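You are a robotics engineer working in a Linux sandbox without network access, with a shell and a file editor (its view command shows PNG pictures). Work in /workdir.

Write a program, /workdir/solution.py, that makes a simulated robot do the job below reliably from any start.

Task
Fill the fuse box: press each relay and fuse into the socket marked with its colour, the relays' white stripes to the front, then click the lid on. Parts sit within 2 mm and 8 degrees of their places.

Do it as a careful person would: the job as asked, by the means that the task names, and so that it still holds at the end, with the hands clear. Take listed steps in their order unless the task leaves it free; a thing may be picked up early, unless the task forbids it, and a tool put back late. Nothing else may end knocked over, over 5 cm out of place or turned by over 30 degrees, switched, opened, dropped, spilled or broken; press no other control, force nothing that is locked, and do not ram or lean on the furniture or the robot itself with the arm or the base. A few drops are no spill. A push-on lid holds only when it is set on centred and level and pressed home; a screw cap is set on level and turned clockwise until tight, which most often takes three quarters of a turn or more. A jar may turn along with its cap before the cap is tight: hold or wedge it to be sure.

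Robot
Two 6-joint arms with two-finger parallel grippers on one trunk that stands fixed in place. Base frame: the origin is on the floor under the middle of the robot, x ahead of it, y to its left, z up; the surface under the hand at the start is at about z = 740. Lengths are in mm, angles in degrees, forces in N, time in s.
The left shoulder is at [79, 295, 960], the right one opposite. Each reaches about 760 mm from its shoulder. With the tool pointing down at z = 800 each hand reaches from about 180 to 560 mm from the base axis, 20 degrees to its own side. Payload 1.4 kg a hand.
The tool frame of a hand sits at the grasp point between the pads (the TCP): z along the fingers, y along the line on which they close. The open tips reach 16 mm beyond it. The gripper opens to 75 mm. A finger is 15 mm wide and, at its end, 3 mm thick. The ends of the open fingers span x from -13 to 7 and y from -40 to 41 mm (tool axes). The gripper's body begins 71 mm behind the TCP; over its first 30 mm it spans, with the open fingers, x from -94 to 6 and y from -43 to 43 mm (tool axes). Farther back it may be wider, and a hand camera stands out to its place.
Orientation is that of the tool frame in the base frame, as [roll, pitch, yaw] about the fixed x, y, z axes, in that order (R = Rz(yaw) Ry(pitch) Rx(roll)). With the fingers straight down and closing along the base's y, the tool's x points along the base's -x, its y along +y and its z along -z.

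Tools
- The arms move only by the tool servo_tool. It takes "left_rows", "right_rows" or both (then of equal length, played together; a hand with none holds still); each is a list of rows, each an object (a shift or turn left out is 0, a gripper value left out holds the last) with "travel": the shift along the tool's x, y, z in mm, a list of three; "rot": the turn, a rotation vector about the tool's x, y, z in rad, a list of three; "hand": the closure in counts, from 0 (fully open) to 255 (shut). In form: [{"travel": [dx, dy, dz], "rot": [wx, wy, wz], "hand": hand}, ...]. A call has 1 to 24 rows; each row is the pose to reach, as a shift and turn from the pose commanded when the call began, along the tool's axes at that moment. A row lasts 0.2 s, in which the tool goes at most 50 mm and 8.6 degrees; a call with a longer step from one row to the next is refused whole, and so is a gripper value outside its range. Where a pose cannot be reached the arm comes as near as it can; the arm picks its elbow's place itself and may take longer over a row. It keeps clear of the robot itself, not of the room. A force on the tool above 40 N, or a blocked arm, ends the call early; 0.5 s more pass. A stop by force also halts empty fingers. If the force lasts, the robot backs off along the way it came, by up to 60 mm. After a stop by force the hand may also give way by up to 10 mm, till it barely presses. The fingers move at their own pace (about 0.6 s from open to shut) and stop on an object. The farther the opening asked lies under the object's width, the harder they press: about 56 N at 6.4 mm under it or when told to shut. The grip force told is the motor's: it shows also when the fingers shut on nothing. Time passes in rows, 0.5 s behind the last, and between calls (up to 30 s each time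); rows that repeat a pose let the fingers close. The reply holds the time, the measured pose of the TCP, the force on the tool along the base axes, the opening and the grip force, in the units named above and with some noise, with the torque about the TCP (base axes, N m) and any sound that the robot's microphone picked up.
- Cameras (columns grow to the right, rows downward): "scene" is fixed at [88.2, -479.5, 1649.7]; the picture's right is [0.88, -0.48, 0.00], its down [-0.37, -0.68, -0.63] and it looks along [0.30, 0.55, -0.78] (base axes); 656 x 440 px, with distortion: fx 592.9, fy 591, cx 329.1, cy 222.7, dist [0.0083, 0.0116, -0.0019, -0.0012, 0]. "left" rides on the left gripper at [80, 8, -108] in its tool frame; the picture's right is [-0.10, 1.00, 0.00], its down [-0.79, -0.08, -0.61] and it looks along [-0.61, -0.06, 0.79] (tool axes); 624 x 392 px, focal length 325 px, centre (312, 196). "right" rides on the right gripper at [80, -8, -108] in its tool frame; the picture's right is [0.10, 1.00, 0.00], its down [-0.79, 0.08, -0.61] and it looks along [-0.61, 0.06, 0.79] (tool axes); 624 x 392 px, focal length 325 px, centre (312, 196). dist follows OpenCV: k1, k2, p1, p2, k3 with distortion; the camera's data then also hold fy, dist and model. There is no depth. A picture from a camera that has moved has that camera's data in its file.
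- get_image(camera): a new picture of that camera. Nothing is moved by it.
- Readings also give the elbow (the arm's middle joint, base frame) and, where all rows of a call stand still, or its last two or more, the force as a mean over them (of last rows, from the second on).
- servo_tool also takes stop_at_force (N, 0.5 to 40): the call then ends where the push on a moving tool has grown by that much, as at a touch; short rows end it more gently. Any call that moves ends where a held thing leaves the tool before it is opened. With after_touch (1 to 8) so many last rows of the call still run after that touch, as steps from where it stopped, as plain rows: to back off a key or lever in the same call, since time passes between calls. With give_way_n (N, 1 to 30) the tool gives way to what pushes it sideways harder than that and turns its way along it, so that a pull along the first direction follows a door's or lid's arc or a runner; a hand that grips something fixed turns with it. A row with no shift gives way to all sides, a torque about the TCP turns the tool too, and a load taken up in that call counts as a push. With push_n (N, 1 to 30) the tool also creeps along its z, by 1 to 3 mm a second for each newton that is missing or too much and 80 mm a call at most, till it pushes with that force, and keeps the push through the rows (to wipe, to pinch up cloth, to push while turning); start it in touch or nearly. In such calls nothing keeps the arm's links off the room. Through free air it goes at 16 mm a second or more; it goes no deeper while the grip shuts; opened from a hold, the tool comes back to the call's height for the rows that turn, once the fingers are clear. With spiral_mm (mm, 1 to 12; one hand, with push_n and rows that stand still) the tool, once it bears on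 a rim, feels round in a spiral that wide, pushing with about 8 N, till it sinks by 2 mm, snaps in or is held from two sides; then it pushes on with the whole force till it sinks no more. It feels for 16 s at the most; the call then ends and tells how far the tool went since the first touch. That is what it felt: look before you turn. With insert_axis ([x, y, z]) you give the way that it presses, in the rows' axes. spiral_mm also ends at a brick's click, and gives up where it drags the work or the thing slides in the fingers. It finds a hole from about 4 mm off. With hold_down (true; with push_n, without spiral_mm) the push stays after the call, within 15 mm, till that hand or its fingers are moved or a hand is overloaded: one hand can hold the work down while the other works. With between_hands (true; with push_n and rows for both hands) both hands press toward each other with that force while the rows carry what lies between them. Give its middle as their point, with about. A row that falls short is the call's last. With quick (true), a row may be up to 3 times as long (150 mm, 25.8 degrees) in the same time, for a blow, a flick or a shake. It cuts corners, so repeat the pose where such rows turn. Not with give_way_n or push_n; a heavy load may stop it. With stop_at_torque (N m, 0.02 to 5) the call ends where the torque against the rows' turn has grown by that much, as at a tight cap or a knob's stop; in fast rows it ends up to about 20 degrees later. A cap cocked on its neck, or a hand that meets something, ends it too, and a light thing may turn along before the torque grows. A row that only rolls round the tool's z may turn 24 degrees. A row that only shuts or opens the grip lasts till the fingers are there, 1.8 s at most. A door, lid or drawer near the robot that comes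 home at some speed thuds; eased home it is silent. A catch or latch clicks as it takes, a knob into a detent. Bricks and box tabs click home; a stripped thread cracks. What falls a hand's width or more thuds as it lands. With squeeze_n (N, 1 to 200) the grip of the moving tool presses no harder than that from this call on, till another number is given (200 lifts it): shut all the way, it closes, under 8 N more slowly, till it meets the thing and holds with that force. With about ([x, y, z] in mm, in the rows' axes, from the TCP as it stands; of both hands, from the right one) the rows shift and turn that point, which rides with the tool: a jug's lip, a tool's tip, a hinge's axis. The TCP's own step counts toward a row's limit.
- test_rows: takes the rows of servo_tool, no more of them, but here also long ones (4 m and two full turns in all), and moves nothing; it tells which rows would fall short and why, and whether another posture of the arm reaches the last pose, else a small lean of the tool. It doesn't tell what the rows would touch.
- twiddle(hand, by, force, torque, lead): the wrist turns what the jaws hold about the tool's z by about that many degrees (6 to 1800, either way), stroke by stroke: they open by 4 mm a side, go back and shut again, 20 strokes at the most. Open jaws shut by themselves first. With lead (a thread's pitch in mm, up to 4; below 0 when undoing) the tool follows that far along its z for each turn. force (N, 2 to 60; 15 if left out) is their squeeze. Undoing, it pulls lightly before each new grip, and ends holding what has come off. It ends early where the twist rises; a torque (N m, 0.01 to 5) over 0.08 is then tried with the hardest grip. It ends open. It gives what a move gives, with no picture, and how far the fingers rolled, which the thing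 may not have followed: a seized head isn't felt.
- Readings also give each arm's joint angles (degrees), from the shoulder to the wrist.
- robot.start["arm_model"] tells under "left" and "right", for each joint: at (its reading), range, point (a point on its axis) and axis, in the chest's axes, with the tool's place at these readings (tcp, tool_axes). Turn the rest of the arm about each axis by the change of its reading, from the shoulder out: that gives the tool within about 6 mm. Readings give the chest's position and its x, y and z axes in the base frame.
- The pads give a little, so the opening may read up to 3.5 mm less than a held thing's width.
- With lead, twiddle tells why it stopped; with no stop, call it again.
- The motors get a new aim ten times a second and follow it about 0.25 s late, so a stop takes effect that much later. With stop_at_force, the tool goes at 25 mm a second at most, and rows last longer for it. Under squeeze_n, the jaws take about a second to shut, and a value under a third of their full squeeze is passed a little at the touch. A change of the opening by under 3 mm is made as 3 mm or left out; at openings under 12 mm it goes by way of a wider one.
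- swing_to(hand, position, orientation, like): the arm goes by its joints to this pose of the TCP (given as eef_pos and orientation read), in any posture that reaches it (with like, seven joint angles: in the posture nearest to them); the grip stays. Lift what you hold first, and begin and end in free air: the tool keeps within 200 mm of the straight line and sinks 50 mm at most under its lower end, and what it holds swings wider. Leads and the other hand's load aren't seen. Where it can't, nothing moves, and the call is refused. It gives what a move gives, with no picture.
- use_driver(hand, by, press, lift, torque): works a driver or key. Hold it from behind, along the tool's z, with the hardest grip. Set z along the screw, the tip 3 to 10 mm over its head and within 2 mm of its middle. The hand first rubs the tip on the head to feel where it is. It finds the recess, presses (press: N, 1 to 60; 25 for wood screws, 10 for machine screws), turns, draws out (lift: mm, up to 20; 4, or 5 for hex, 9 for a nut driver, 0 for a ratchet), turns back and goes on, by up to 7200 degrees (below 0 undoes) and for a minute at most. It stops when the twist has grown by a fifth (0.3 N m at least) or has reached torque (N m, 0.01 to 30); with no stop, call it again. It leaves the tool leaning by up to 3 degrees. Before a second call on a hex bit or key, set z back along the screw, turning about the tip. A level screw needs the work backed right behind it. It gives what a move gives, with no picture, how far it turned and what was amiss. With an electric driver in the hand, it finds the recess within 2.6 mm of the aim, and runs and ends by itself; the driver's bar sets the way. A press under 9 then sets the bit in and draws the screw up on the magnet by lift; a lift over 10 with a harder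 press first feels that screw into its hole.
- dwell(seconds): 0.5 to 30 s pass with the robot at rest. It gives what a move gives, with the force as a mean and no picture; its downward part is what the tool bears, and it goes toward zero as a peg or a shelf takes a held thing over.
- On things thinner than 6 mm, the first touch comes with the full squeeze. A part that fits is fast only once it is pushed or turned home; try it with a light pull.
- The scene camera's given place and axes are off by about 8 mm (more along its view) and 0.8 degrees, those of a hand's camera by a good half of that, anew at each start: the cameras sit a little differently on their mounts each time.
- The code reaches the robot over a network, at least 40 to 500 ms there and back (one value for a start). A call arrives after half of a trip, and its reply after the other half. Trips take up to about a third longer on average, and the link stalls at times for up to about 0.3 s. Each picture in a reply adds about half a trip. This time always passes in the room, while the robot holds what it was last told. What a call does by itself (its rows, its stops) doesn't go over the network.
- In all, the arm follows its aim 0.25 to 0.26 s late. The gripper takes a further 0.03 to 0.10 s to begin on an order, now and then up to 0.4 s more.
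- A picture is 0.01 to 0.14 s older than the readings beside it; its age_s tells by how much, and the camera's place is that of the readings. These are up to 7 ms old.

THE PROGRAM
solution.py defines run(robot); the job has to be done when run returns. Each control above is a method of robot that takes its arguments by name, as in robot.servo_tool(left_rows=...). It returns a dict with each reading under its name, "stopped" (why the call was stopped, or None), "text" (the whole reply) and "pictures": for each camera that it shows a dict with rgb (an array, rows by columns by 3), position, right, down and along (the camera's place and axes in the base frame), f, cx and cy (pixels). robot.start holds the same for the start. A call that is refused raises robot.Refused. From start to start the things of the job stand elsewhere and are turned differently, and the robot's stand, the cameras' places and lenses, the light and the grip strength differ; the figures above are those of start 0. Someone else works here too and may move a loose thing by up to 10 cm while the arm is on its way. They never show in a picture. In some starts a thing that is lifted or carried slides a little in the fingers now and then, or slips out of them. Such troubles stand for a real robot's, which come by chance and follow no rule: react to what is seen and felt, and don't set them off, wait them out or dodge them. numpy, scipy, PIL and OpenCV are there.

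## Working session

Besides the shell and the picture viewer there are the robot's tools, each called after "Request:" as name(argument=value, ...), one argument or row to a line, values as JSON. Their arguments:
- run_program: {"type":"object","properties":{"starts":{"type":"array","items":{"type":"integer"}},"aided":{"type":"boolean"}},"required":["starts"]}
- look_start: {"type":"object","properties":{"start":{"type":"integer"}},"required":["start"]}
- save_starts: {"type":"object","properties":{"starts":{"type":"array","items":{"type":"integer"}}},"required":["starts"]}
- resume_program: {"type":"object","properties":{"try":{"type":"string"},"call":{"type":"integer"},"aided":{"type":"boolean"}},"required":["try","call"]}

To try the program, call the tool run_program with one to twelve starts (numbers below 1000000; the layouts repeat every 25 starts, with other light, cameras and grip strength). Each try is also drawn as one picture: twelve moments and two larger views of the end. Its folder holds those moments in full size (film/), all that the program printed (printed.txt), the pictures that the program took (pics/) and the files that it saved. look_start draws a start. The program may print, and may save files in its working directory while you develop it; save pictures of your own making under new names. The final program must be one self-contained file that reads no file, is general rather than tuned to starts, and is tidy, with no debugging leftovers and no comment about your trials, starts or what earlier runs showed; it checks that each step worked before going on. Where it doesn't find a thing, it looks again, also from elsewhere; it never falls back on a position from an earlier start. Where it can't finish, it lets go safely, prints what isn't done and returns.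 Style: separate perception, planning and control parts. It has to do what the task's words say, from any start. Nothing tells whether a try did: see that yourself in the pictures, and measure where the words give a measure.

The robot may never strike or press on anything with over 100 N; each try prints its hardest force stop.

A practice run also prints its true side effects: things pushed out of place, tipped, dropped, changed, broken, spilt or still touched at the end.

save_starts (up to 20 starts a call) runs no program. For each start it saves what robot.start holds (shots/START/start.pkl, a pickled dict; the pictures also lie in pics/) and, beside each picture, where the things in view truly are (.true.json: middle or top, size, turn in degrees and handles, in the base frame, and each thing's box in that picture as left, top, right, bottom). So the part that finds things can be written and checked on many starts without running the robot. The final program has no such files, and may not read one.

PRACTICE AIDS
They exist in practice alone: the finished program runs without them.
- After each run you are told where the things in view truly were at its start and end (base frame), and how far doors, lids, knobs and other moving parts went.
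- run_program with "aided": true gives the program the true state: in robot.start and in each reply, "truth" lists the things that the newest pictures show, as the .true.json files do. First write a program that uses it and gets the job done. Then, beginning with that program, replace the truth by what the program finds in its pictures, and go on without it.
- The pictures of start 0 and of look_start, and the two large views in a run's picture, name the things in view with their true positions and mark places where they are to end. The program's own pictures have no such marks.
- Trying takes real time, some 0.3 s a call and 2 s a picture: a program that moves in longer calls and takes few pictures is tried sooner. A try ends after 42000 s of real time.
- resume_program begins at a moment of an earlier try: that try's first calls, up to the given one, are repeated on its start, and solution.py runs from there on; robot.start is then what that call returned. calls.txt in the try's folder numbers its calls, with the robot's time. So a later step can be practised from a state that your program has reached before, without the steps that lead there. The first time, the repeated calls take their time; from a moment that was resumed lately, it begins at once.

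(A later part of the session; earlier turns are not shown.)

```bash
cd /workdir && cat src/d_camera.py src/e_colours.py src/f_things.py
```

```text
# ======================================================================================
# Perception: the hand's own place in its camera
# ======================================================================================

# A finger's outline in the tool frame, y counted outward from its pad: down its back, round the tip, up its far edge.
FINGER_OUTLINE = np.array([(6.1, 20.8, -43.5), (6.0, 7.7, -11.6), (5.8, 3.0, 15.3), (6.5, 0.3, 16.0),
                           (-5.0, 0.1, 16.1), (-18.0, 0.2, 2.1), (-36.5, 1.4, -18.9)])
FINGER_BACKS = [[(6.5, 0, 16), (6, 3, 16), (6, 7.7, -11.6), (6, 0, -11.6)],
                [(6, 0, -11.6), (6, 7.7, -11.6), (6, 25, -52), (6, 25, -66), (6, 0, -66)]]
FINGER_PAD = [(6.5, 0, 16), (-5, 0, 16), (-18, 0, 2), (-65, 1, -50), (6, 0, -66)]
CROSSBAR = [(10, -75, -61), (10, 75, -61), (10, 75, -100), (10, -75, -100)]
TIPS = pose(Z * 16)
WRIST = np.array([-44.0, 0.0, -186.0])
HAND_CORNERS = np.r_[(80, 0, -108) + CORNER_SIGNS * (11, 18, 11), (-44, 0, -86) + CORNER_SIGNS * (50, 43, 15)]


class Edge:
    """A single edge of an outline."""
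    weight = 1.0

    def __init__(self, ends, out):
        self.ends, self.out = ends, out

    def lines(self, eye):
        yield self.ends, self.out, 0.0, ANY_CONTRAST, self.weight


def on_finger(points, sign, gap):
    return (np.array(points, float) + Y * gap / 2) * (1, sign, 1)


def fit_fingers(view, mount, gap):
    """The tool frame as the camera really sees it, found from the outline of the fingers."""
    pieces = []
    for sign in (-1, 1):
        outline = on_finger(FINGER_OUTLINE, sign, gap)
        pieces += [Edge(outline[i:i + 2], out) for i, out in enumerate([sign * Y] * 2 + [X + Z] + [-sign * Y] * 3)]
    return align(view, pieces, inverse(mount), (14, 14, 16), (5, 5, 5, 0.01, 0.01, 0.01), enough=1.1)


def cover_hand(view, mount, gap, pads=True):
    """Mask the gripper in a view; without the pads, what lies between them stays in sight."""
    view.covered[:] = 0
    seen = inverse(mount)
    view.cover(apply(seen, CROSSBAR))
    for sign in (-1, 1):
        for outline in FINGER_BACKS + [FINGER_PAD] * pads:
            view.cover(apply(seen, on_finger(outline, sign, gap)), margin=3 * pads)


# ======================================================================================
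# Perception: colours
# ======================================================================================

HUES = {"red": 0, "orange": 22, "yellow": 51, "green": 131, "blue": 216, "purple": 268}
WOOD_HUE = 36


def patch(view, seen, middle, size):
    """The colours on a rectangle or in a box of a shape; None where much of it is out of sight."""
    grid = np.stack(np.meshgrid(*(np.linspace(-s / 2, s / 2, 15 if s else 1) for s in size)), -1).reshape(-1, 3)
    pixels = view.pixels(apply(seen, grid + middle))
    usable = view.usable(pixels)
    return np.maximum(view.colours(pixels[None])[0][usable], 0) if usable.mean() > 0.8 else None


def purity(colours):
    return np.ptp(colours, axis=-1) / (colours.max(-1) + 40)


def hue(colours):
    red, green, blue = np.moveaxis(colours, -1, 0)
    return np.degrees(np.arctan2(np.sqrt(3) * (green - blue), 2 * red - green - blue))


def hue_gap(colours, name):
    return np.abs((hue(colours) - HUES.get(name, WOOD_HUE) + 180) % 360 - 180)


def vivid(colours):
    """A patch's colour where lettering and glare wash it out least."""
    return np.median(colours[np.argsort(-purity(colours))[:len(colours) // 5]], axis=0)


def brightness(colours):
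    return colours @ (0.3, 0.59, 0.11)


def name_colour(kind, colours, middle_grey=0.0):
    """Which of a kind's colours a lettered patch has; a brightness between them tells grey from black."""
    colour = vivid(colours)
    name = min((name for name in kind.colours if name in HUES), key=lambda name: hue_gap(colour, name))
    if kind is Relay and (purity(colour) < 0.21 or hue_gap(colour, name) > 35):
        return "grey" if np.percentile(brightness(colours), 10) > middle_grey else "black"
    return name


def label_colour(view, seen, kind, y):
    """The colour that the box's label asks for at the socket at y."""
    middle = LABEL_X[kind], y, 0
    if kind is Relay:
        label = patch(view, seen, middle, (7, 36, 0))
        plate = patch(view, seen, (SOCKETS[kind][0][0], y, 0), (26, 26, 0))
        return None if label is None or plate is None else name_colour(kind, label, 0.86 * np.median(plate))
    label, number = patch(view, seen, middle, (5, 20, 0)), patch(view, seen, middle, (5, 10, 0))
    if label is None or number is None:
        return None
    name = name_colour(kind, label)
    # In bright light orange pales to yellow, but its number is white where yellow's is black.
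    return "orange" if name == "yellow" and number.mean() > 0.98 * label.mean() else name


def part_colour(view, seen, kind, holder_grey):
    """The colour of an upright part: a relay's by its top, a fuse's by its shaded front.

    Gives None where the place doesn't show, and an empty name where no part stands there.
    """
    face = patch(view, seen, *(((0, 0, kind.height), (24, 24, 0)) if kind is Relay else ((-14.2, 0, 9), (0, 5, 14))))
    if face is None:
        return None
    colour = name_colour(kind, face, 0.92 * holder_grey)
    outline = Fit(view, kind.pieces(colour), seen, (1, 1, 0.5, 1, 1, 2), reaches=(3, 2)).support
    there = outline > 0.58 if kind is Relay else outline > 0.3 and np.median(purity(face)) > 0.2
    return colour if there else ""


def top_brightness(view, seen, pieces):
    """How bright the top of a shape's first block is, where the others don't hide it."""
    lines = [np.linspace(-half + 4, half - 4, 21) for half in pieces[0].half[:2]]
    grid = np.stack(np.meshgrid(*lines, 0), -1).reshape(-1, 3)
    for piece in pieces[1:]:
        if isinstance(piece, Block):
            grid = grid[~piece.hides(inverse(seen)[:3, 3], grid, 1.0)]
    pixels = view.pixels(apply(seen, grid))
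    values = brightness(view.colours(pixels[None])[0])[view.usable(pixels)]
    return np.percentile(values, 65) if len(values) > 30 else None


# ======================================================================================
# Perception: what stands where
# ======================================================================================

ALL_TURNS = np.arange(-49, 50, 7)


class Seat:
    """A socket or a holder's slot.

    label is the colour that a socket asks for, holds that of the part in it, rise how far that part is above home.
    An unread socket's label, or an unread slot's part, has yet to be looked at. jams counts failed insertions.
    """

    def __init__(self, thing, kind, place):
        self.thing, self.kind, self.place = thing, kind, place
        self.label, self.holds, self.rise, self.fast = None, None, 0.0, False
        self.unread, self.jams = True, 0

    def __str__(self):
        number = [seat for seat in self.thing.seats if seat.kind is self.kind].index(self) + 1
        return f"{self.kind.name} place {number} of the {self.thing.name}"

    @property
    def done(self):
        return self.fast and self.holds == self.label

    @property
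    def free(self):
        return not self.holds and not self.jams

    def takes(self, source):
        """Whether the part in another seat, or loose in this one, is to end here."""
        wanted = source.kind is self.kind and source.holds == self.label and not source.done and self.jams < 4
        return wanted and (source is self if source.holds == source.label else not self.holds)

    def local(self, rise=None):
        return pose((*self.place, self.rise if rise is None else rise))

    def pose(self, arm, rise=None):
        return self.thing.pose(arm) @ self.local(rise)

    def fit_part(self, view, fit, colour):
        """The fit of a part that stands in it, at whatever rise, given its thing's fit."""
        pieces, freedom = self.kind.pieces(colour), (0.6, 0.6, 2, 1.5, 1.5, 1.5)
        return best_of(Fit(view, pieces, fit.seen @ self.local(rise), freedom, (5, 3, 2)) for rise in (0, 4, 8, 12))


class Thing:
    """Something that stands level. Each arm keeps its own sighting: the pose, and its sag at that time.

    While it is lost, its latest pose tells no more than where to look first.
    """

    def __init__(self, name, look_first):
        self.name, self.latest, self.height = name, look_first, look_first[2, 3]
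        self.seats, self.sightings, self.lost = [], {}, True

    def body(self):
        raise NotImplementedError

    @property
    def known(self):
        return not any(seat.unread for seat in self.seats)

    def read(self, view, fit):
        """Note what a view tells of its unread seats."""

    def labels_like(self, colour):
        """Its labels that have about this hue."""
        return [label_mark(seat.kind, seat.place[1]) for seat in self.seats
                if seat.label in HUES and abs(HUES[seat.label] - HUES[colour]) < 40]

    def odd_pixels(self, view, fit):
        """Where its top doesn't look as it should."""
        return np.zeros_like(view.covered)

    def parts(self, without=None):
        return [piece for seat in self.seats if seat.holds and seat is not without
                for piece in placed(seat.kind.pieces(seat.holds), seat.local())]

    def pieces(self, without=None):
        return self.body() + self.parts(without)

    def pose(self, arm):
        return self.sightings[arm.side][0] if arm.side in self.sightings else self.latest

    def keep(self, arm, place):
        """Keep an arm's sighting; the other arm's is void if the thing has moved."""
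        if np.linalg.norm((place - self.pose(arm))[:3, 3]) > 35:
            self.sightings.clear()
        self.latest, self.lost = place, False
        self.sightings[arm.side] = place, arm.sag.copy()

    def attend(self, arm):
        """Give the arm the sag that goes with its sighting."""
        if arm.side in self.sightings:
            arm.sag = self.sightings[arm.side][1].copy()

    def fit(self, arm, view, span=130.0, without=None):
        """Its fit in a view, at its last pose or else within span of that; None where it doesn't show."""
        pieces, guess = self.pieces(without), self.pose(arm)
        fit = align(view, pieces, inverse(arm.camera) @ guess, (14, 14, 14), (8, 8, 8, 2, 2, 2))
        if span and (fit.support < 0.85 or arm.side not in self.sightings):
            fit = best_of(filter(None, [fit, locate(view, arm.camera, pieces, guess, span, ALL_TURNS - yaw_of(guess))]))
        place = arm.camera @ fit.seen
        plausible = abs(place[2, 3] - self.height) < 30 and place[2, 2] > np.cos(np.radians(9))
        return fit if plausible and fit.count > 60 and self.matches(fit) else None

    def matches(self, fit):
        return fit.support > 0.65

    def sight(self, arm, view, **options):
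        """Fit it in a view and keep the result; where it doesn't show, that arm's sighting is void."""
        fit = self.fit(arm, view, **options)
        if fit:
            arm.level_by(fit.seen)
            self.keep(arm, arm.camera @ fit.seen)
        else:
            self.lost = True
            self.sightings.pop(arm.side, None)
        return fit


class Box(Thing):
    def __init__(self):
        super().__init__("fuse box", pose((520, 40, BENCH_Z + BOX_HEIGHT)))
        self.seats = [Seat(self, kind, place) for kind in (Relay, Fuse) for place in SOCKETS[kind]]

    def body(self):
        return box_pieces()

    def matches(self, fit):
        """Through the lid its print is faint; the more edge points are found, the smaller a share is needed."""
        return fit.support > 0.65 - min(fit.count, 700) / 5000

    def read(self, view, fit):
        for seat in self.seats:
            label = seat.unread and label_colour(view, fit.seen, seat.kind, seat.place[1])
            if label:
                seat.label, seat.unread = label, False

    def odd_pixels(self, view, fit):
        """Where most of the print is hidden."""
        odd, printed = np.zeros_like(view.covered), fit.edges.owner < len(self.body())
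        points, hidden = fit.edges.points[printed], ~fit.found[printed]
        near = np.linalg.norm(points[:, None] - points, axis=2) < 14
        for point in apply(fit.seen, points[hidden & (near @ (hidden - 0.55) > 1)]):
            cv2.circle(odd, np.round(view.pixels(point)).astype(int).tolist(), int(8 * view.focal[0] / point[2]), 1, -1)
        return odd


class Holder(Thing):
    def __init__(self, kind):
        super().__init__(kind.name + " holder", pose((440, 280 if kind is Relay else -230, BENCH_Z + HOLDER_HEIGHT)))
        self.kind, self.seats = kind, [Seat(self, kind, place) for place in HOLDER_SLOTS[kind]]
        for seat in self.seats:
            seat.holds = "some " + kind.name

    def body(self):
        return holder_pieces(self.kind)

    def matches(self, fit):
        """A fallen part may hide those in the slots; a smaller share is enough where most of its own edges show."""
        own = fit.found[fit.edges.owner == 0]
        return fit.support > (0.52 if own.sum() > max(0.75 * len(own), 60) else 0.65)

    def read(self, view, fit):
        grey = top_brightness(view, fit.seen, self.pieces())
        for seat in self.seats:
            colour = part_colour(view, fit.seen @ seat.local(0), self.kind, grey) if grey and seat.unread else None
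            if colour is not None:
                seat.holds, seat.rise, seat.unread = colour or None, 0.0, False

    def odd_pixels(self, view, fit):
        """Where it is much brighter or darker than most of its top."""
        top, grey = np.zeros_like(view.covered), top_brightness(view, fit.seen, self.pieces())
        if grey:
            outline = view.pixels(apply(fit.seen, self.body()[0].corners(-2)[[1, 3, 7, 5]]))
            cv2.fillConvexPoly(top, np.round(outline).astype(np.int32), 1)
            share = brightness(view.rgb) / grey
            top &= (share > 1.2) | (share < 0.65)
        return top


class Lid(Thing):
    def __init__(self):
        super().__init__("lid", pose((590, 330, BENCH_Z + LID_HEIGHT)))
        self.height += (LID_HOME[2, 3] + BOX_HEIGHT - LID_HEIGHT) / 2  # It may rest on the bench or on the box.
        self.fast = False

    def body(self):
        return lid_pieces()

    def matches(self, fit):
        """Its clear edges may be faint; the better the handle shows, the fewer of them are needed."""
        handle = fit.found[fit.edges.owner == 1]
        return fit.support > 0.65 - (handle.sum() / 350 if handle.sum() > 0.85 * len(handle) else 0)


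class Load:
    """What a hand holds. grip is its pose in the tool frame; it may slide down and turn about the closing line."""
    SLIDES = [pose(Z * slide, turn_about(Y * turn)) for slide in (0, -4, 4, -8, 8, -12) for turn in (0, -7, 7)]

    def __init__(self, name, pieces, width, grip):
        axis = np.abs(grip[1, :3]).argmax()
        squared = turn_about(np.degrees(np.cross(grip[:3, axis] * np.sign(grip[1, axis]), Y))) @ grip[:3, :3]
        up = squared[:, 2 if axis < 2 else 0]
        self.first = self.grip = pose(grip[:3, 3] * (1, axis == 2, 1), squared)
        self.pivot = inverse(self.grip) @ pose(turn=np.c_[np.cross(Y, up), Y, up])
        self.name, self.pieces, self.width = name, placed(pieces, inverse(self.pivot)), width
        self.tracked = False

    def opaque(self):
        """Corners of what it hides, in its own frame."""
        raise NotImplementedError

    def track(self, arm, view):
        """Find it between the fingers and mask it in the view. Seen from straight above, a slide wouldn't show."""
        cover_hand(view, arm.mount, self.width + 1, pads=False)
        guess = inverse(arm.mount) @ self.first @ self.pivot
        fit = max((Fit(view, self.pieces, guess, (1.2, 1, 4, 1, 3.5, 1), (5, 3, 2, 2), slide) for slide in self.SLIDES),
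                  key=lambda fit: fit.count * fit.support - fit.strain)
        if fit.support > 0.55 and unit(inverse(guess)[:3, 3])[2] < 0.9:
            self.grip, self.tracked = arm.mount @ fit.seen @ inverse(self.pivot), True
        cover_hand(view, arm.mount, arm.gap)
        view.cover(apply(inverse(arm.mount) @ self.grip, self.opaque()))
        return fit

    def tool_for(self, place):
        return place @ inverse(self.grip)

    def too_far_turned(self, arm, place):
        """Whether it has turned in the fingers so far that the arm hardly gets it to a pose any more."""
        return arm.margin(self.tool_for(place)) < min(arm.margin(place @ inverse(self.first)) - 8, 10)


class HeldPart(Load):
    def __init__(self, kind, colour, width, grip):
        super().__init__(f"{colour} {kind.name}", kind.pieces(colour, close=True), width, grip)
        self.kind, self.colour = kind, colour

    def opaque(self):
        corners = apply(self.pivot, self.pieces[0].corners())
        return np.r_[corners, corners * (0.8, 0.8, 1) - Z * self.kind.pins]

    @property
    def clearance(self):
        """How far the fingertips are above its origin."""
        return apply(inverse(self.grip), FINGER_OUTLINE[3:5])[:, 2].min()


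class HeldLid(Load):
    def __init__(self, grip):
        super().__init__("lid", lid_pieces(), HANDLE[1], grip)

    def opaque(self):
        return apply(self.pivot, self.pieces[1].corners())
```

```bash
cd /workdir && cat src/g_strays.py src/k_plan.py src/l_regrasp.py
```

```text
# ======================================================================================
# Perception: parts that have fallen
# ======================================================================================

UPRIGHT, HEAD_DOWN = np.eye(3), turn_about(X * 180)
ON_SIDE = [turn_about(X * 90) @ turn_about(Z * 90 * quarters) for quarters in range(4)]


def extent(kind):
    """The corners of the box round a part with its pins."""
    return CORNER_SIGNS * (kind.length, kind.width, kind.height + kind.pins) / 2 + Z * (kind.height - kind.pins) / 2


def resting(kind, turn):
    """A turned part's pose over the point of a level surface that lies under its body's middle."""
    centred = pose(turn=turn) @ pose(-Z * kind.height / 2)
    return shifted(centred, Z * -apply(centred, extent(kind))[:, 2].min())


class Stray(Thing):
    """A part that is in no seat. Its own frame is level; local is the part's pose in that frame."""

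    def __init__(self, kind, colour, turn, place):
        super().__init__(f"{colour} {kind.name}", place)
        self.kind, self.colour, self.local = kind, colour, resting(kind, turn)

    def body(self):
        return placed(whole_part(self.kind, self.colour), self.local)

    def fit(self, arm, view, **_):
        guess = inverse(arm.camera) @ self.pose(arm)
        fit = align(view, self.body(), guess, (18, 18, 18), (8, 8, 8, 1.5, 1.5, 4), enough=1.1)
        return fit if fit.support > 0.5 else None


def of_colour(rgb, colour):
    """Which pixels may belong to a part of this colour."""
    return (hue_gap(rgb, colour) < 21) & (purity(rgb) > 0.25) if colour in HUES else purity(rgb) < 0.16


def like_wood(rgb):
    return (hue_gap(rgb, "wood") < 13) & (purity(rgb) > 0.16) & (purity(rgb) < 0.38)


def without_pieces(view, shapes):
    """A copy of a view in which pieces are masked; shapes lists them with the pose in which their shape is seen."""
    view = copy.deepcopy(view)
    for pieces, seen in shapes:
        for piece in pieces:
            corners = apply(seen @ piece.pose, CORNER_SIGNS * (piece.half + 2))
            if corners[:, 2].min() > 20:
                view.cover(corners, margin=1)
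    return view


def pins_show(view, pieces, seen):
    """The share of a part's pins, as far as its body doesn't hide them, that looks like metal."""
    line = np.outer(np.linspace(-4, 4, 5), Z)
    points = np.vstack([apply(piece.pose, line) for piece in pieces if piece.colour == "pin"])
    points = points[~pieces[0].hides(inverse(seen)[:3, 3], points, 0.5)]
    return np.mean(purity(view.colours(view.pixels(apply(seen, points))[None])) < 0.2) if len(points) > 2 else 0.75


def stripe_shows(view, seen):
    """The share of a relay's stripe that is colourless and brighter than most of its top."""
    stripe = patch(view, seen, (-9.7, 0, Relay.height), (3, 19, 0))
    top = patch(view, seen, (0, 0, Relay.height), (25, 25, 0))
    if stripe is None or top is None or unit(inverse(seen)[:3, 3] - Z * Relay.height)[2] < 0.15:
        return 0.75
    return np.mean((brightness(stripe) > np.median(brightness(top)) + 12) & (purity(stripe) < 0.2))


def body_shows(view, seen, kind, colour, up=Z):
    """The share of a part's body that has its colour, apart from lettering; up points to its upper face."""
    size, middle = np.array([kind.length, kind.width, kind.height]), Z * kind.height / 2
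    body = patch(view, seen, middle, 0.8 * size)
    face = patch(view, seen, middle + up * size / 2, 0.8 * size * (np.abs(up) < 0.5))
    if body is None or (colour not in HUES and (face is None or name_colour(kind, face, 72) != colour)):
        return 0.0
    return np.mean(of_colour(body[brightness(body) <= np.percentile(brightness(body), 65)], colour))


class Scan:
    """What a view shows that no thing explains. rest is the view without the seated parts."""

    def __init__(self, arm, view, things):
        self.arm, self.camera, self.view, self.things = arm, arm.camera, view, things
        self.fits = [thing.fit(arm, view, span=0) for thing in things]
        self.seen = [fit.seen if fit else inverse(arm.camera) @ thing.pose(arm)
                     for thing, fit in zip(things, self.fits)]
        self.rest = without_pieces(view, zip((thing.parts() for thing in things), self.seen))

    def pixels(self, colour):
        """Which pixels may belong to a loose part. The things are grey or black too, but plain or printed."""
        alike = [thing.labels_like(colour) if colour in HUES else thing.body() for thing in self.things]
        free = without_pieces(self.rest, zip(alike, self.seen)).covered == 0
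        smooth = cv2.GaussianBlur(free[..., None] * self.rest.rgb, (0, 0), 0.7)
        mask = (free & of_colour(smooth, colour) & ~like_wood(smooth)).astype(np.uint8)
        for thing, fit in zip(self.things, self.fits):
            if fit and colour not in HUES:
                mask |= thing.odd_pixels(self.rest, fit) & (self.rest.covered == 0) & of_colour(self.rest.rgb, colour)
        mask = cv2.morphologyEx(mask, cv2.MORPH_CLOSE, np.ones((3, 3)))
        return cv2.morphologyEx(mask, cv2.MORPH_OPEN, np.ones((5, 5)))

    def spots(self, kind, colour):
        """The points within reach, on the bench or on a thing's top, that bear a part-sized patch of such pixels."""
        tops = [(self.camera @ seen, thing.body()[0].half) for thing, seen in zip(self.things, self.seen)]
        _, _, sizes, middles = cv2.connectedComponentsWithStats(self.pixels(colour))
        spots = []
        for size, middle in zip(sizes[1:, cv2.CC_STAT_AREA], middles[1:]):
            ray = self.camera[:3, :3] @ np.r_[(middle - self.rest.centre) / self.rest.focal, 1]
            for top, half in tops + [(pose(Z * BENCH_Z), np.full(3, np.inf))]:
                depth = (top[2, 3] + kind.width / 2 - self.camera[2, 3]) / min(ray[2], -0.05)
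                spot = self.camera[:3, 3] + depth * ray - Z * kind.width / 2
                if all(np.abs(apply(inverse(top), spot))[:2] < half[:2]):
                    spots.append((size * (depth / self.rest.focal[0]) ** 2 / (kind.length * kind.height), spot))
                    break
        return [spot for area, spot in spots if 0.2 < area < 4.5 and 220 < spot[0] < 700 and abs(spot[1]) < 600]

    def note_seat(self, kind, colour):
        """Whether such a part stands in a seat that was thought free; the seat is then marked as holding it."""
        for thing, fit in zip(self.things, self.fits):
            for seat in thing.seats if fit else ():
                if seat.kind is kind and not seat.holds:
                    part = seat.fit_part(self.view, fit, colour)
                    if part.support > 0.68 and part.count > 14 and body_shows(self.view, part.seen, kind, colour) > 0.7:
                        seat.holds, seat.rise = colour, max((inverse(fit.seen) @ part.seen)[2, 3], 0)
                        return True
        return False

    def candidates(self, kind, colour, spot):
        """The ways in which a part could lie at a spot: how well each agrees with the view, its turn, its fit."""
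        turns = [HEAD_DOWN, *(ON_SIDE if kind is Relay else ON_SIDE[:1])]
        if kind is Relay or spot[2] > BENCH_Z + 10:
            turns.append(UPRIGHT)
        yaws = np.outer(np.arange(0, 360, 10), Z)
        for turn in turns:
            local = resting(kind, turn)
            pieces = placed(whole_part(kind, colour), local)
            for start in likely_poses(self.rest, pieces, inverse(self.camera) @ pose(spot), (24, 24, 0), yaws, count=8):
                fit = Fit(self.rest, pieces, start, (8, 8, 8, 2, 2, 8))
                body = body_shows(self.rest, fit.seen @ local, kind, colour, turn[2])
                stripe = stripe_shows(self.rest, fit.seen @ local) if kind is Relay else 1
                if body > 0.65 and stripe > 0.5 and fit.count > 30 and fit.support > (0.45 if colour in HUES else 0.75):
                    # Pins that point up from a relay take on its colour.
                    pins = 1 if kind is Relay and turn is HEAD_DOWN else pins_show(self.rest, pieces, fit.seen)
                    yield fit.count * fit.support ** 2 * body * (1 + pins) * (1 + stripe), turn, fit

    def identify(self, kind, colour, near):
        """The stray part near a point; None where there is no such part."""
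        options = [option for spot in self.spots(kind, colour) if np.linalg.norm((spot - near)[:2]) < 60
                   for option in self.candidates(kind, colour, spot)]
        if not options:
            return None
        _, turn, fit = max(options, key=lambda option: option[0])
        place = self.camera @ fit.seen
        stray = Stray(kind, colour, turn, level_pose(place[:3, 3], yaw_of(place)))
        stray.keep(self.arm, stray.latest)
        return stray


# ======================================================================================
# Planning: grasps, views and the order of the parts
# ======================================================================================

TRAVEL_Z, LID_TRAVEL_Z, LOWEST_VIEW_Z = 860.0, 882.0, 830.0
ROOM, FAIR_ROOM, LEAST_ROOM = 36.0, 15.0, 3.0
# The hand's leans, the best first. The extra ones reach more, but are no good for work at the box.
LEANS, EXTRA_LEANS = (20, 24, 28, 32, 36, 16, 12, 8), (0, 41, -8, 46, -16)
LID_LEANS = range(26, 63, 4)


def hands_meet(first, second):
    """Whether two hands at these poses would be in each other's way."""
    sides = [apply(tool, [TIPS[:3, 3], WRIST])[:, 1] for tool in (first, second)]
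    return np.abs(sides[0][:, None] - sides[1]).min() < 330


def grasp_of(kind, lean):
    """The tool in a part's frame: the fingertips end a little above its underside."""
    return hand_pose((0, 0, 22.5 if kind is Relay else 21.5), 0, lean)


def lid_grasp(lean):
    """The tool in the lid's frame: the fingertips are on the ends of the handle."""
    return hand_pose((-5, 0, 19.5), 0, lean)


def room_at(arm, tools, height=TRAVEL_Z):
    """The least joint margin at these poses and on the way up from them."""
    return min(arm.margin(each) for tool in tools for each in (tool, raised(tool, height)))


def choose_lean(room_with, leans, enough):
    """The first lean that leaves enough room, else the one that leaves the most; and that room."""
    options = []
    for lean in leans:
        options.append((room_with(lean), lean))
        if options[-1][0] >= enough:
            break
    return max(options)[::-1]


def viewpoint(arm, target, distance):
    """A pose from which a point shows clear of the fingers; None where the arm reaches none."""
    out = target - arm.linkage.points[0]
    ahead = arm.mount[:3, 3] + distance * turn_about(-Y * 21) @ Z
    for lean in (0, 10, 20, 30, 38, -10, -20):
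        for share in (0, 0.5, 1):
            turn = hand_pose((0, 0, 0), share * np.degrees(np.arctan2(out[1], out[0])), lean)
            tool = raised(shifted(turn, target - apply(turn, ahead)), LOWEST_VIEW_Z)
            if room_at(arm, [tool]) > 12:
                return tool
    return None


def search_targets(arm, near):
    """Points to look at for a thing: where it is expected, around there, then all the bench on that arm's side."""
    side = 1 if arm.side == "left" else -1
    bench = [np.array([x, side * y, near[2]]) for x in (380, 560) for y in (0, 200, 400)]
    around = [near + shift for shift in (0 * X, 70 * side * Y, -50 * X, -70 * side * Y, 50 * X)]
    return around[:2] + sorted(around[2:] + bench, key=lambda point: np.linalg.norm(point - near))


class Carry(namedtuple("Carry", "arm source socket lean room")):
    """One arm takes a part from one seat to another."""

    @property
    def ease(self):
        return min(self.room, ROOM) - 0.3 * abs(self.lean - LEANS[0])


class Router:
    """The parts' ways to their sockets. Where no arm reaches both ends well, a part rests in free seats between."""
    COST_OF_RESTS, COST_OF_SLOT = (0, 3, 15), 9

    def __init__(self, arms, box, holders):
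        self.arms, self.box, self.holders = arms, box, holders
        self.room, self.carry = cache(self.room), cache(self.carry)

    def room(self, arm, seat, lean):
        return room_at(arm, [seat.pose(arm) @ grasp_of(seat.kind, lean)])

    def carry(self, source, socket, leans=LEANS, enough=ROOM):
        """The easier carry of the two arms'."""
        def carry_of(arm):
            return Carry(arm, source, socket, *choose_lean(
                lambda lean: min(self.room(arm, source, lean), self.room(arm, socket, lean)), leans, enough))

        return max(map(carry_of, self.arms), key=lambda carry: carry.ease)

    def worth(self, route):
        slots = sum(carry.socket.thing is not self.box for carry in route)
        return min(carry.ease for carry in route) - self.COST_OF_RESTS[len(route) - 1] - self.COST_OF_SLOT * slots

    def first_carry(self, source, socket):
        """The first carry of the best way from a seat to a socket; None where there is no way."""
        direct = self.carry(source, socket)
        if direct.room >= ROOM - (14 if source.thing is self.box else 6):
            return direct
        stops = [seat for thing in (self.box, *self.holders) for seat in thing.seats
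                 if seat.kind is socket.kind and seat.free and seat is not socket]
        routes = ([self.carry(*ends) for ends in pairwise((source, *rests, socket))]
                  for count in range(len(self.COST_OF_RESTS)) for rests in permutations(stops, count))
        ways = [route for route in routes if min(carry.room for carry in route) > LEAST_ROOM]
        return max(ways, key=self.worth)[0] if ways else None

    def next_carry(self):
        """The next carry, or None. Parts that rest in the box come first, and so do sockets far from their holder."""
        sides = {holder.kind: holder.latest[1, 3] for holder in self.holders}
        sockets = sorted(self.box.seats, key=lambda seat: -abs(seat.pose(self.arms[0])[1, 3] - sides[seat.kind]))
        for thing, socket in product((self.box, *self.holders), sockets):
            carries = filter(None, (self.first_carry(source, socket) for source in thing.seats if socket.takes(source)))
            if carry := max(carries, key=lambda carry: carry.ease, default=None):
                return carry
        return None

    def stranded(self):
        """A carry that only lifts a part which a socket asks for, for when no way by seats is left; or None."""
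        lifts = (self.carry(source, source, LEANS + EXTRA_LEANS, FAIR_ROOM)
                 for thing in (self.box, *self.holders) for source in thing.seats
                 if any(socket.takes(source) for socket in self.box.seats))
        return next((lift for lift in lifts if lift.room > LEAST_ROOM), None)


class LidCarry(namedtuple("LidCarry", "arm end lean room")):
    """One arm takes the lid to a pose. The more the hand leans, the less its camera sees of what is below."""

    @property
    def ease(self):
        return min(self.room, ROOM) - 1.5 * (self.lean - LID_LEANS[0])


def lid_carry(arm, start, end):
    """An arm's easiest carry of the lid from one pose to another."""
    best = None
    for lean in LID_LEANS:
        carry = LidCarry(arm, end, lean, room_at(arm, [start, end] @ lid_grasp(lean), LID_TRAVEL_Z))
        best = carry if best is None or carry.ease > best.ease else best
        if carry.room >= ROOM:
            break
    return best


def lid_rests(obstacles, box, lid):
    """The clear poses for the lid on the bench beside the box, the nearest to its last one first."""
    home, half = box.latest @ LID_HOME, lid.body()[0].half
    rim = [(x * half[0], y * half[1], -LID_HEIGHT) for x, y in product(np.linspace(-1, 1, 21), repeat=2)]
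    places = [shifted(home, (x, y, BENCH_Z + LID_HEIGHT - home[2, 3]))
              for x, y in product(range(-50, 111, 20), range(-500, 501, 20))]
    return (place for place in sorted(places, key=lambda place: np.linalg.norm((place - lid.latest)[:3, 3]))
            if obstacles.distance(apply(place, rim)).min() > 12)


def plan_lid(arms, obstacles, box, lid):
    """The lid's carry onto the box; and one to a rest on the bench if that makes it much easier, else None."""
    direct = max((lid_carry(arm, lid.pose(arm), box.pose(arm) @ LID_HOME) for arm in arms), key=lambda each: each.ease)
    arm, home = direct.arm, direct.end
    wanted = min(lid_carry(arm, home, home).ease - 4, FAIR_ROOM + 8)
    if direct.ease > wanted - 8:
        return direct, None
    fetches = (lid_carry(arm, lid.pose(arm), rest) for rest in lid_rests(obstacles, box, lid)
               if lid_carry(arm, rest, home).ease > wanted)
    return direct, next((fetch for fetch in fetches if fetch.room > 0), None)


def count_parts(box, holders):
    """By kind and colour: the parts that a socket asks for and no seat holds, and those that no socket asks for."""
    wanted = Counter((seat.kind, seat.label) for seat in box.seats)
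    held = Counter((seat.kind, seat.holds) for thing in (box, *holders) for seat in thing.seats if seat.holds)
    return list(wanted - held), list(held - wanted)


# ======================================================================================
# Planning: how a fallen part gets into a socket
# ======================================================================================

def filled(corners):
    """Points all through the hull of some corners."""
    corners = np.array(corners, float)
    return np.unique(np.linspace(corners[:, None], corners[None], 5).reshape(-1, 3), axis=0)


LEAST_LEEWAY = 4.0
FINGER_POINTS = filled([*FINGER_OUTLINE, FINGER_PAD[3]])
HAND_POINTS = np.r_[filled(HAND_CORNERS[:8]), filled(np.r_[HAND_CORNERS[8:], WRIST + CORNER_SIGNS * 35])]


class Obstacles:
    """The things on the bench, as blocks."""

    def __init__(self, things):
        self.blocks = [(inverse(thing.latest @ piece.pose), piece.half)
                       for thing in things for piece in thing.pieces() if isinstance(piece, Block)]

    def distance(self, points):
        """How far each point is from the nearest block; below 0 inside one."""
        beyond = np.array([np.abs(apply(back, points)) - half for back, half in self.blocks])
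        return (np.linalg.norm(np.maximum(beyond, 0), axis=-1) + np.minimum(beyond.max(-1), 0)).min(0)

    def leeway(self, tool, gap, floor):
        """About how far the hand may be turned round its fingertips before it meets a block or the floor."""
        hand = np.vstack([HAND_POINTS] + [on_finger(FINGER_POINTS, sign, gap) for sign in (-1, 1)])
        points, levers = apply(tool, hand), np.linalg.norm(hand - TIPS[:3, 3], axis=1)
        spare, low = points[:, 2] - floor, points[:, 2] < BENCH_Z + 110
        spare[low] = np.minimum(spare[low], self.distance(points[low]))
        return np.degrees(np.min((spare + 3) / levers))

    def free_spot(self, y):
        """A clear point of the bench's front, near a given y."""
        grid = np.array([(x, y + side, BENCH_Z) for x in range(330, 451, 20) for side in range(-160, 161, 20)])
        merit = np.minimum(self.distance(grid), 90) - 0.25 * np.linalg.norm(grid - (380, y, BENCH_Z), axis=1)
        return grid[merit.argmax()]


def stray_grips(kind):
    """The tool's poses in a part's frame that hold it by two opposite sides, each with the width held."""
    reach = inverse(TIPS) @ pose(Z * min(kind.width / 2 - 4, 6))
    return [(hand_pose(Z * kind.height / 2, yaw, lean) @ reach, kind.length if yaw % 180 else kind.width)
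            for yaw in (0, 90, 180, 270) for lean in np.arange(0, 360, 7.5)]


def count_alike(place, others):
    return sum(steps_between(place, other, 30, 12) < 1 for other in others)


class Regrasp:
    """The best way of a stray part into a free socket, by way of other rests on the bench where need be.

    A hold is an arm with the number of a grip. A way's worth is its least room, less a cost for each move.
    Sockets at which a part has jammed count less, and so do rests like those in which it has lain before.
    """

    def __init__(self, arms, seats, obstacles, stray, move_cost, lain):
        self.arms, self.obstacles, self.kind, self.grips = arms, obstacles, stray.kind, stray_grips(stray.kind)
        self.start, self.floor, self.rooms, self.ends = stray.latest @ stray.local, stray.latest[2, 3], {}, {}
        self.here = self.holds(self.start, self.floor)
        for seat in seats:
            if seat.kind is self.kind and not seat.holds and seat.jams < 3:
                worth = ROOM / (1 + 2 * seat.jams) if seat.label else LEAST_ROOM - seat.jams
                self.offer(self.holds(seat.thing.latest @ seat.local(-2)), worth, seat)
        if self.here and self.worth(self.here) < ROOM - move_cost:
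            rests = [(self.holds(place), place) for place in self.rests()]
            for holds, place in rests * 4:
                self.offer(holds, self.worth(holds) - move_cost - 3 * count_alike(place, lain), place)

    def first_move(self, misses):
        """The arm, the grip, its width and the socket or pose to go to; None where there is no way.

        It favours grips with leeway, and those unlike the tool's poses at which the fingers have missed.
        """
        def merit(hold):
            grip, width = self.grips[hold[1]]
            tool = self.start @ grip
            leeway = self.obstacles.leeway(tool, width + 12, self.floor)
            return self.worth({hold: self.here[hold]}) + 0.5 * min(leeway, 16) - 6 * count_alike(tool, misses)

        hold = max((hold for hold in self.here if hold in self.ends), key=merit, default=None)
        return hold and (hold[0], *self.grips[hold[1]], self.ends[hold][1])

    def rests(self):
        """The poses in which the part stays on a free spot; a fuse doesn't stand on its pins."""
        turns = [UPRIGHT, *ON_SIDE] if self.kind is Relay else ON_SIDE[::2]
        spots = [self.obstacles.free_spot(y) for y in (-150, 0, 150)]
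        return [level_pose(spot, yaw) @ resting(self.kind, turn)
                for spot, yaw, turn in product(spots, range(0, 360, 30), turns)]

    def room(self, arm, tool):
        key = arm.side, *np.round(np.r_[tool[:3, 3] / 25, tool[:3, :2].ravel() * 20] + 0.01)
        if key not in self.rooms:
            self.rooms[key] = room_at(arm, [tool])
        return self.rooms[key]

    def holds(self, place, floor=BENCH_Z):
        """The room of each hold in which the part can be taken or left at a pose."""
        holds = {}
        for number, (grip, width) in enumerate(self.grips):
            tool = place @ grip
            if tool[2, 2] < -0.69 and abs(tool[2, 1]) < 0.1:
                rooms = {(arm, number): self.room(arm, tool) for arm in self.arms}
                if max(rooms.values()) > LEAST_ROOM and self.obstacles.leeway(tool, width + 12, floor) > LEAST_LEEWAY:
                    holds.update({hold: room for hold, room in rooms.items() if room > LEAST_ROOM})
        return holds

    def offer(self, holds, worth, end):
        """Note an end for each hold that knows no better one."""
        for hold, room in holds.items():
            if min(room, worth) > self.ends.get(hold, [-np.inf])[0]:
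                self.ends[hold] = min(room, worth), end

    def worth(self, holds):
        """The worth of the best way that begins with one of these holds."""
        return max((min(room, self.ends[hold][0]) for hold, room in holds.items() if hold in self.ends),
                   default=-np.inf)


def bench_targets(near):
    """Points to look at that cover the bench, the nearest to a given one first."""
    grid = [np.array([x, y, BENCH_Z]) for x in (290, 420, 550, 680) for y in (-420, -130, 130, 420)]
    return [np.r_[near[:2], BENCH_Z]] + sorted(grid, key=lambda point: np.linalg.norm(point - near))


def plan_drag(arms, obstacles, stray):
    """An arm, its pose in the stray's frame with the fingertips on the part, and a shift into the open; or None."""
    start = stray.latest[:3, 3]
    shifts = [turn_about(Z * angle) @ X * 70 for angle in range(0, 360, 15)]
    shift = max(shifts, key=lambda shift: min(*obstacles.distance(start + np.outer((0.5, 1), shift)), 45)
                - 0.25 * np.linalg.norm(start + shift - obstacles.free_spot(start[1] / 2)))
    top = start + Z * apply(stray.local, extent(stray.kind))[:, 2].max()
    options = []
    for arm, yaw, lean in product(arms, range(-75, 76, 15), (8, 16, 24, 32, 40)):
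        tool = hand_pose(top, yaw, lean) @ inverse(TIPS)
        ends = [tool, shifted(tool, shift)]
        if all(obstacles.leeway(end, 0, start[2]) > LEAST_LEEWAY for end in ends):
            options.append((min(room_at(arm, ends), ROOM) - 0.1 * lean, arm, inverse(stray.latest) @ tool))
    room, arm, tool = max(options, key=lambda option: option[0], default=(0, None, None))
    return (arm, tool, shift) if room > 0 else None
```

```bash
cd /workdir && cat src/m_arm.py src/y_run.py
```

```text
# ======================================================================================
# Control: one arm with its gripper and camera
# ======================================================================================

FULL_GAP = 75.0
TRUNK_FRONT = 180.0


class Setback(Exception):
    """A step didn't work."""


class Slip(Setback):
    """A hand has lost its load near a place."""

    def __init__(self, load, place):
        super().__init__(f"the {load.name} slipped out of the fingers")
        self.place = place


class Linkage:
    """The arm's joints, to tell which poses it reaches."""
    JOINTS, ELBOW = [0, 1, 3, 4, 5, 6], 2

    def __init__(self, start, side):
        model, chest = start["arm_model"][side], np.array(start["chest position"])
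        self.rest, self.limits = np.array(model["at"])[self.JOINTS], np.array(model["range"])[self.JOINTS]
        self.points = np.array(model["point"])[self.JOINTS] + chest
        self.axes = unit(np.array(model["axis"])[self.JOINTS])
        self.tool = pose(model["tcp"] + chest, Rotation.from_matrix(np.array(model["tool_axes"]).T).as_matrix())

    def forward(self, angles):
        """The tool's pose and how it changes with each joint."""
        chain, points, axes = np.eye(4), [], []
        turns = turn_about(self.axes * (angles - self.rest)[:, None])
        for point, axis, turn in zip(self.points, self.axes, turns):
            points.append(apply(chain, point))
            axes.append(chain[:3, :3] @ axis)
            chain = chain @ pose(point - turn @ point, turn)
        tool = chain @ self.tool
        return tool, np.c_[np.radians(np.cross(axes, tool[:3, 3] - points)), axes].T

    def angles(self, goal):
        """Joint angles that reach a pose, or None."""
        angles, scale = self.rest.copy(), np.array([1, 1, 1, 3, 3, 3])
        for _ in range(30):
            tool, jacobian = self.forward(angles)
            error, jacobian = np.concatenate(difference(tool, goal)) * scale, jacobian * scale[:, None]
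            if np.linalg.norm(error) < 0.05:
                return angles
            change = np.linalg.solve(jacobian.T @ jacobian + 0.01 * np.eye(6), jacobian.T @ error)
            angles += change * min(1, 25 / np.abs(change).max())
        return None

    def margin(self, goal):
        """Degrees left to the nearest joint limit at a pose; below 0 where it isn't reached.

        It counts less near full stretch, where the elbow's angle buys little reach, and near or far across the trunk.
        """
        angles = self.angles(goal)
        if angles is None:
            return -90.0
        bend = angles[self.ELBOW] - self.limits[self.ELBOW, 0]
        ahead = min((x - TRUNK_FRONT for x, y, _ in apply(goal, HAND_CORNERS) if abs(y) < 440), default=90)
        across = -goal[1, 3] * np.sign(self.points[0, 1])
        return min(*(angles - self.limits[:, 0]), *(self.limits[:, 1] - angles),
                   bend ** 2 / 42, 3 * ahead, (230 - across) / 2)

    def sweep(self, first, second):
        """Poses on the joints' own way from one pose to another, none lower than these."""
        start, end = self.angles(first), self.angles(second)
        if start is None or end is None:
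            return []
        poses = [self.forward(start + share * (end - start))[0] for share in np.linspace(0, 1, 7)[1:-1]]
        return [raised(tool, min(first[2, 3], second[2, 3])) for tool in poses]


class Arm:
    """Poses here are believed ones: the readings, turned about the wrist by the sag seen in pictures."""

    def __init__(self, robot, side):
        self.robot, self.side = robot, side
        self.linkage = Linkage(robot.start, side)
        self.sag, self.load, self.clicked = 2.0 * Y, None, False
        self.take(robot.start)
        self.trim()
        picture = robot.start["pictures"][side]
        self.balance = colour_balance(picture)
        view = View(picture, self.balance)
        self.told_mount, self.mount_fits = inverse(self.read) @ view.told, []
        self.calibrate(view)

    def calibrate(self, view):
        """Find the camera's place on the hand; the best of the first few pictures counts."""
        self.mount_fits.append(fit_fingers(view, self.told_mount, self.gap))
        self.mount = inverse(best_of(self.mount_fits).seen)

    def take(self, reply):
        """Note a reply's readings."""
        self.clicked |= any(word in str(reply.get("heard")) for word in ("snap", "click"))
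        turn = Rotation.from_euler("xyz", reply[self.side + "_orientation"], degrees=True).as_matrix()
        self.read = pose(reply[self.side + "_eef_pos"], turn)
        self.gap, self.force = reply[self.side + "_finger_gap"], np.array(reply[self.side + "_ft_force"])

    def heading(self, tool):
        """The turn about the vertical from the base's x to the arm's plane."""
        out = apply(tool, WRIST) - self.linkage.points[0]
        return turn_about(Z * np.degrees(np.arctan2(out[1], out[0])))

    def sagged(self, tool, sign):
        wrist, turn = apply(tool, WRIST), turn_about(sign * self.heading(tool) @ self.sag)
        return pose(wrist - turn @ wrist, turn) @ tool

    @property
    def tool(self):
        return self.sagged(self.read, 1)

    @property
    def goal(self):
        return self.sagged(self.aim, 1)

    @property
    def camera(self):
        return self.tool @ self.mount

    def margin(self, goal):
        return self.linkage.margin(self.sagged(goal, -1))

    def level_by(self, seen):
        """Learn the sag from the seen pose of a thing that is known to be level."""
        for _ in range(2):
            up = (self.camera @ seen)[:3, 2]
            self.sag += self.heading(self.read).T @ np.degrees(np.cross(up, Z))

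    def look(self):
        """A view from the hand, with the hand and its load masked. An arm far off its aim may still be swinging."""
        if np.linalg.norm((self.aim - self.read)[:3, 3]) > 10:
            self.take(self.robot.dwell(seconds=2))
        view = View(self.robot.get_image(camera=self.side)["pictures"][self.side], self.balance)
        if len(self.mount_fits) < 4 and self.gap > FULL_GAP - 2:
            self.calibrate(view)
        cover_hand(view, self.mount, self.gap)
        if self.load:
            self.load.track(self, view)
        return view

    def trim(self):
        """Take the command's present lead over the readings as the one to keep."""
        self.aim = self.read

    def play(self, goals, gap=None):
        """Go through poses, a row each, or more where one would be too long; true if nothing stopped the arm."""
        corners, poses = [self.aim] + [self.sagged(goal, -1) for goal in goals], []
        for last, corner in zip(corners, corners[1:]):
            count = int(steps_between(last, corner, 48, 8.2)) + 1
            poses += [between(last, corner, (row + 1) / count) for row in range(count)]
        for first in range(0, len(poses), 24):
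            batch, before = poses[first:first + 24], self.tool
            steps = [inverse(self.aim) @ row for row in batch]
            rows = [{"travel": step[:3, 3].tolist(), "rot": np.radians(turn_vector(step)).tolist()} for step in steps]
            if gap is not None:
                for row in rows:
                    row["hand"] = int(round(np.clip(254 * (1 - gap / FULL_GAP), 0, 255))) if gap else 255
            reply = self.robot.servo_tool(**{self.side + "_rows": rows})
            self.take(reply)
            self.aim = pose(batch[-1][:3, 3], turn_about(turn_vector(batch[-1])))
            stopped = reply["stopped"] or "out of reach" in reply["text"]
            if stopped:
                self.trim()
            if self.load and (self.gap < self.load.width - 4 or "left the tool" in str(stopped)):
                lost, self.load = self.load, None
                raise Slip(lost, between(before, self.tool, 0.6)[:3, 3])
            if stopped:
                return False
        return True

    def move(self, *goals, pace=35.0, gap=None, settle=1):
        """Go in straight lines through the goals, at most pace mm a row, and ease into the last."""
        corners = [self.goal, *goals]
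        lengths = [steps_between(last, corner, pace, 6.5) for last, corner in zip(corners, corners[1:])]
        marks = np.r_[0, np.cumsum(lengths)]
        count = int(np.ceil(marks[-1])) + 2
        speeds = np.minimum(np.minimum(0.5 * np.arange(1, count + 1), 0.25 * 2.0 ** np.arange(count)[::-1]), 1)
        poses = []
        for way in np.cumsum(speeds) / speeds.sum() * marks[-1]:
            leg = min(np.searchsorted(marks, way), len(lengths)) - 1
            poses.append(between(corners[leg], corners[leg + 1], (way - marks[leg]) / lengths[leg]))
        return self.play(poses + poses[-1:] * settle, gap)

    def grip(self, gap):
        return self.play([self.goal] * 2, gap)


# ======================================================================================
# Control: the job from start to end
# ======================================================================================

MOST_STEPS, MOST_SETBACKS_IN_A_ROW = 120, 12


def attempt(worker, action):
    """The result of an action; None after a setback."""
    try:
        return action()
    except (Setback, worker.robot.Refused) as setback:
        print(f"Setback: {setback}.")
        if isinstance(setback, Slip):
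            worker.left_at = setback.place
        return None


def run(robot):
    worker, setbacks = Worker(robot), 0
    for _ in range(MOST_STEPS):
        going = attempt(worker, worker.step)
        setbacks = setbacks + 1 if going is None else 0
        if going is False or setbacks == MOST_SETBACKS_IN_A_ROW:
            break
    attempt(worker, worker.withdraw)
    undone = worker.undone()
    print("Not done: " + "; ".join(undone) + "." if undone else "All relays and fuses are in and the lid is on.")
```

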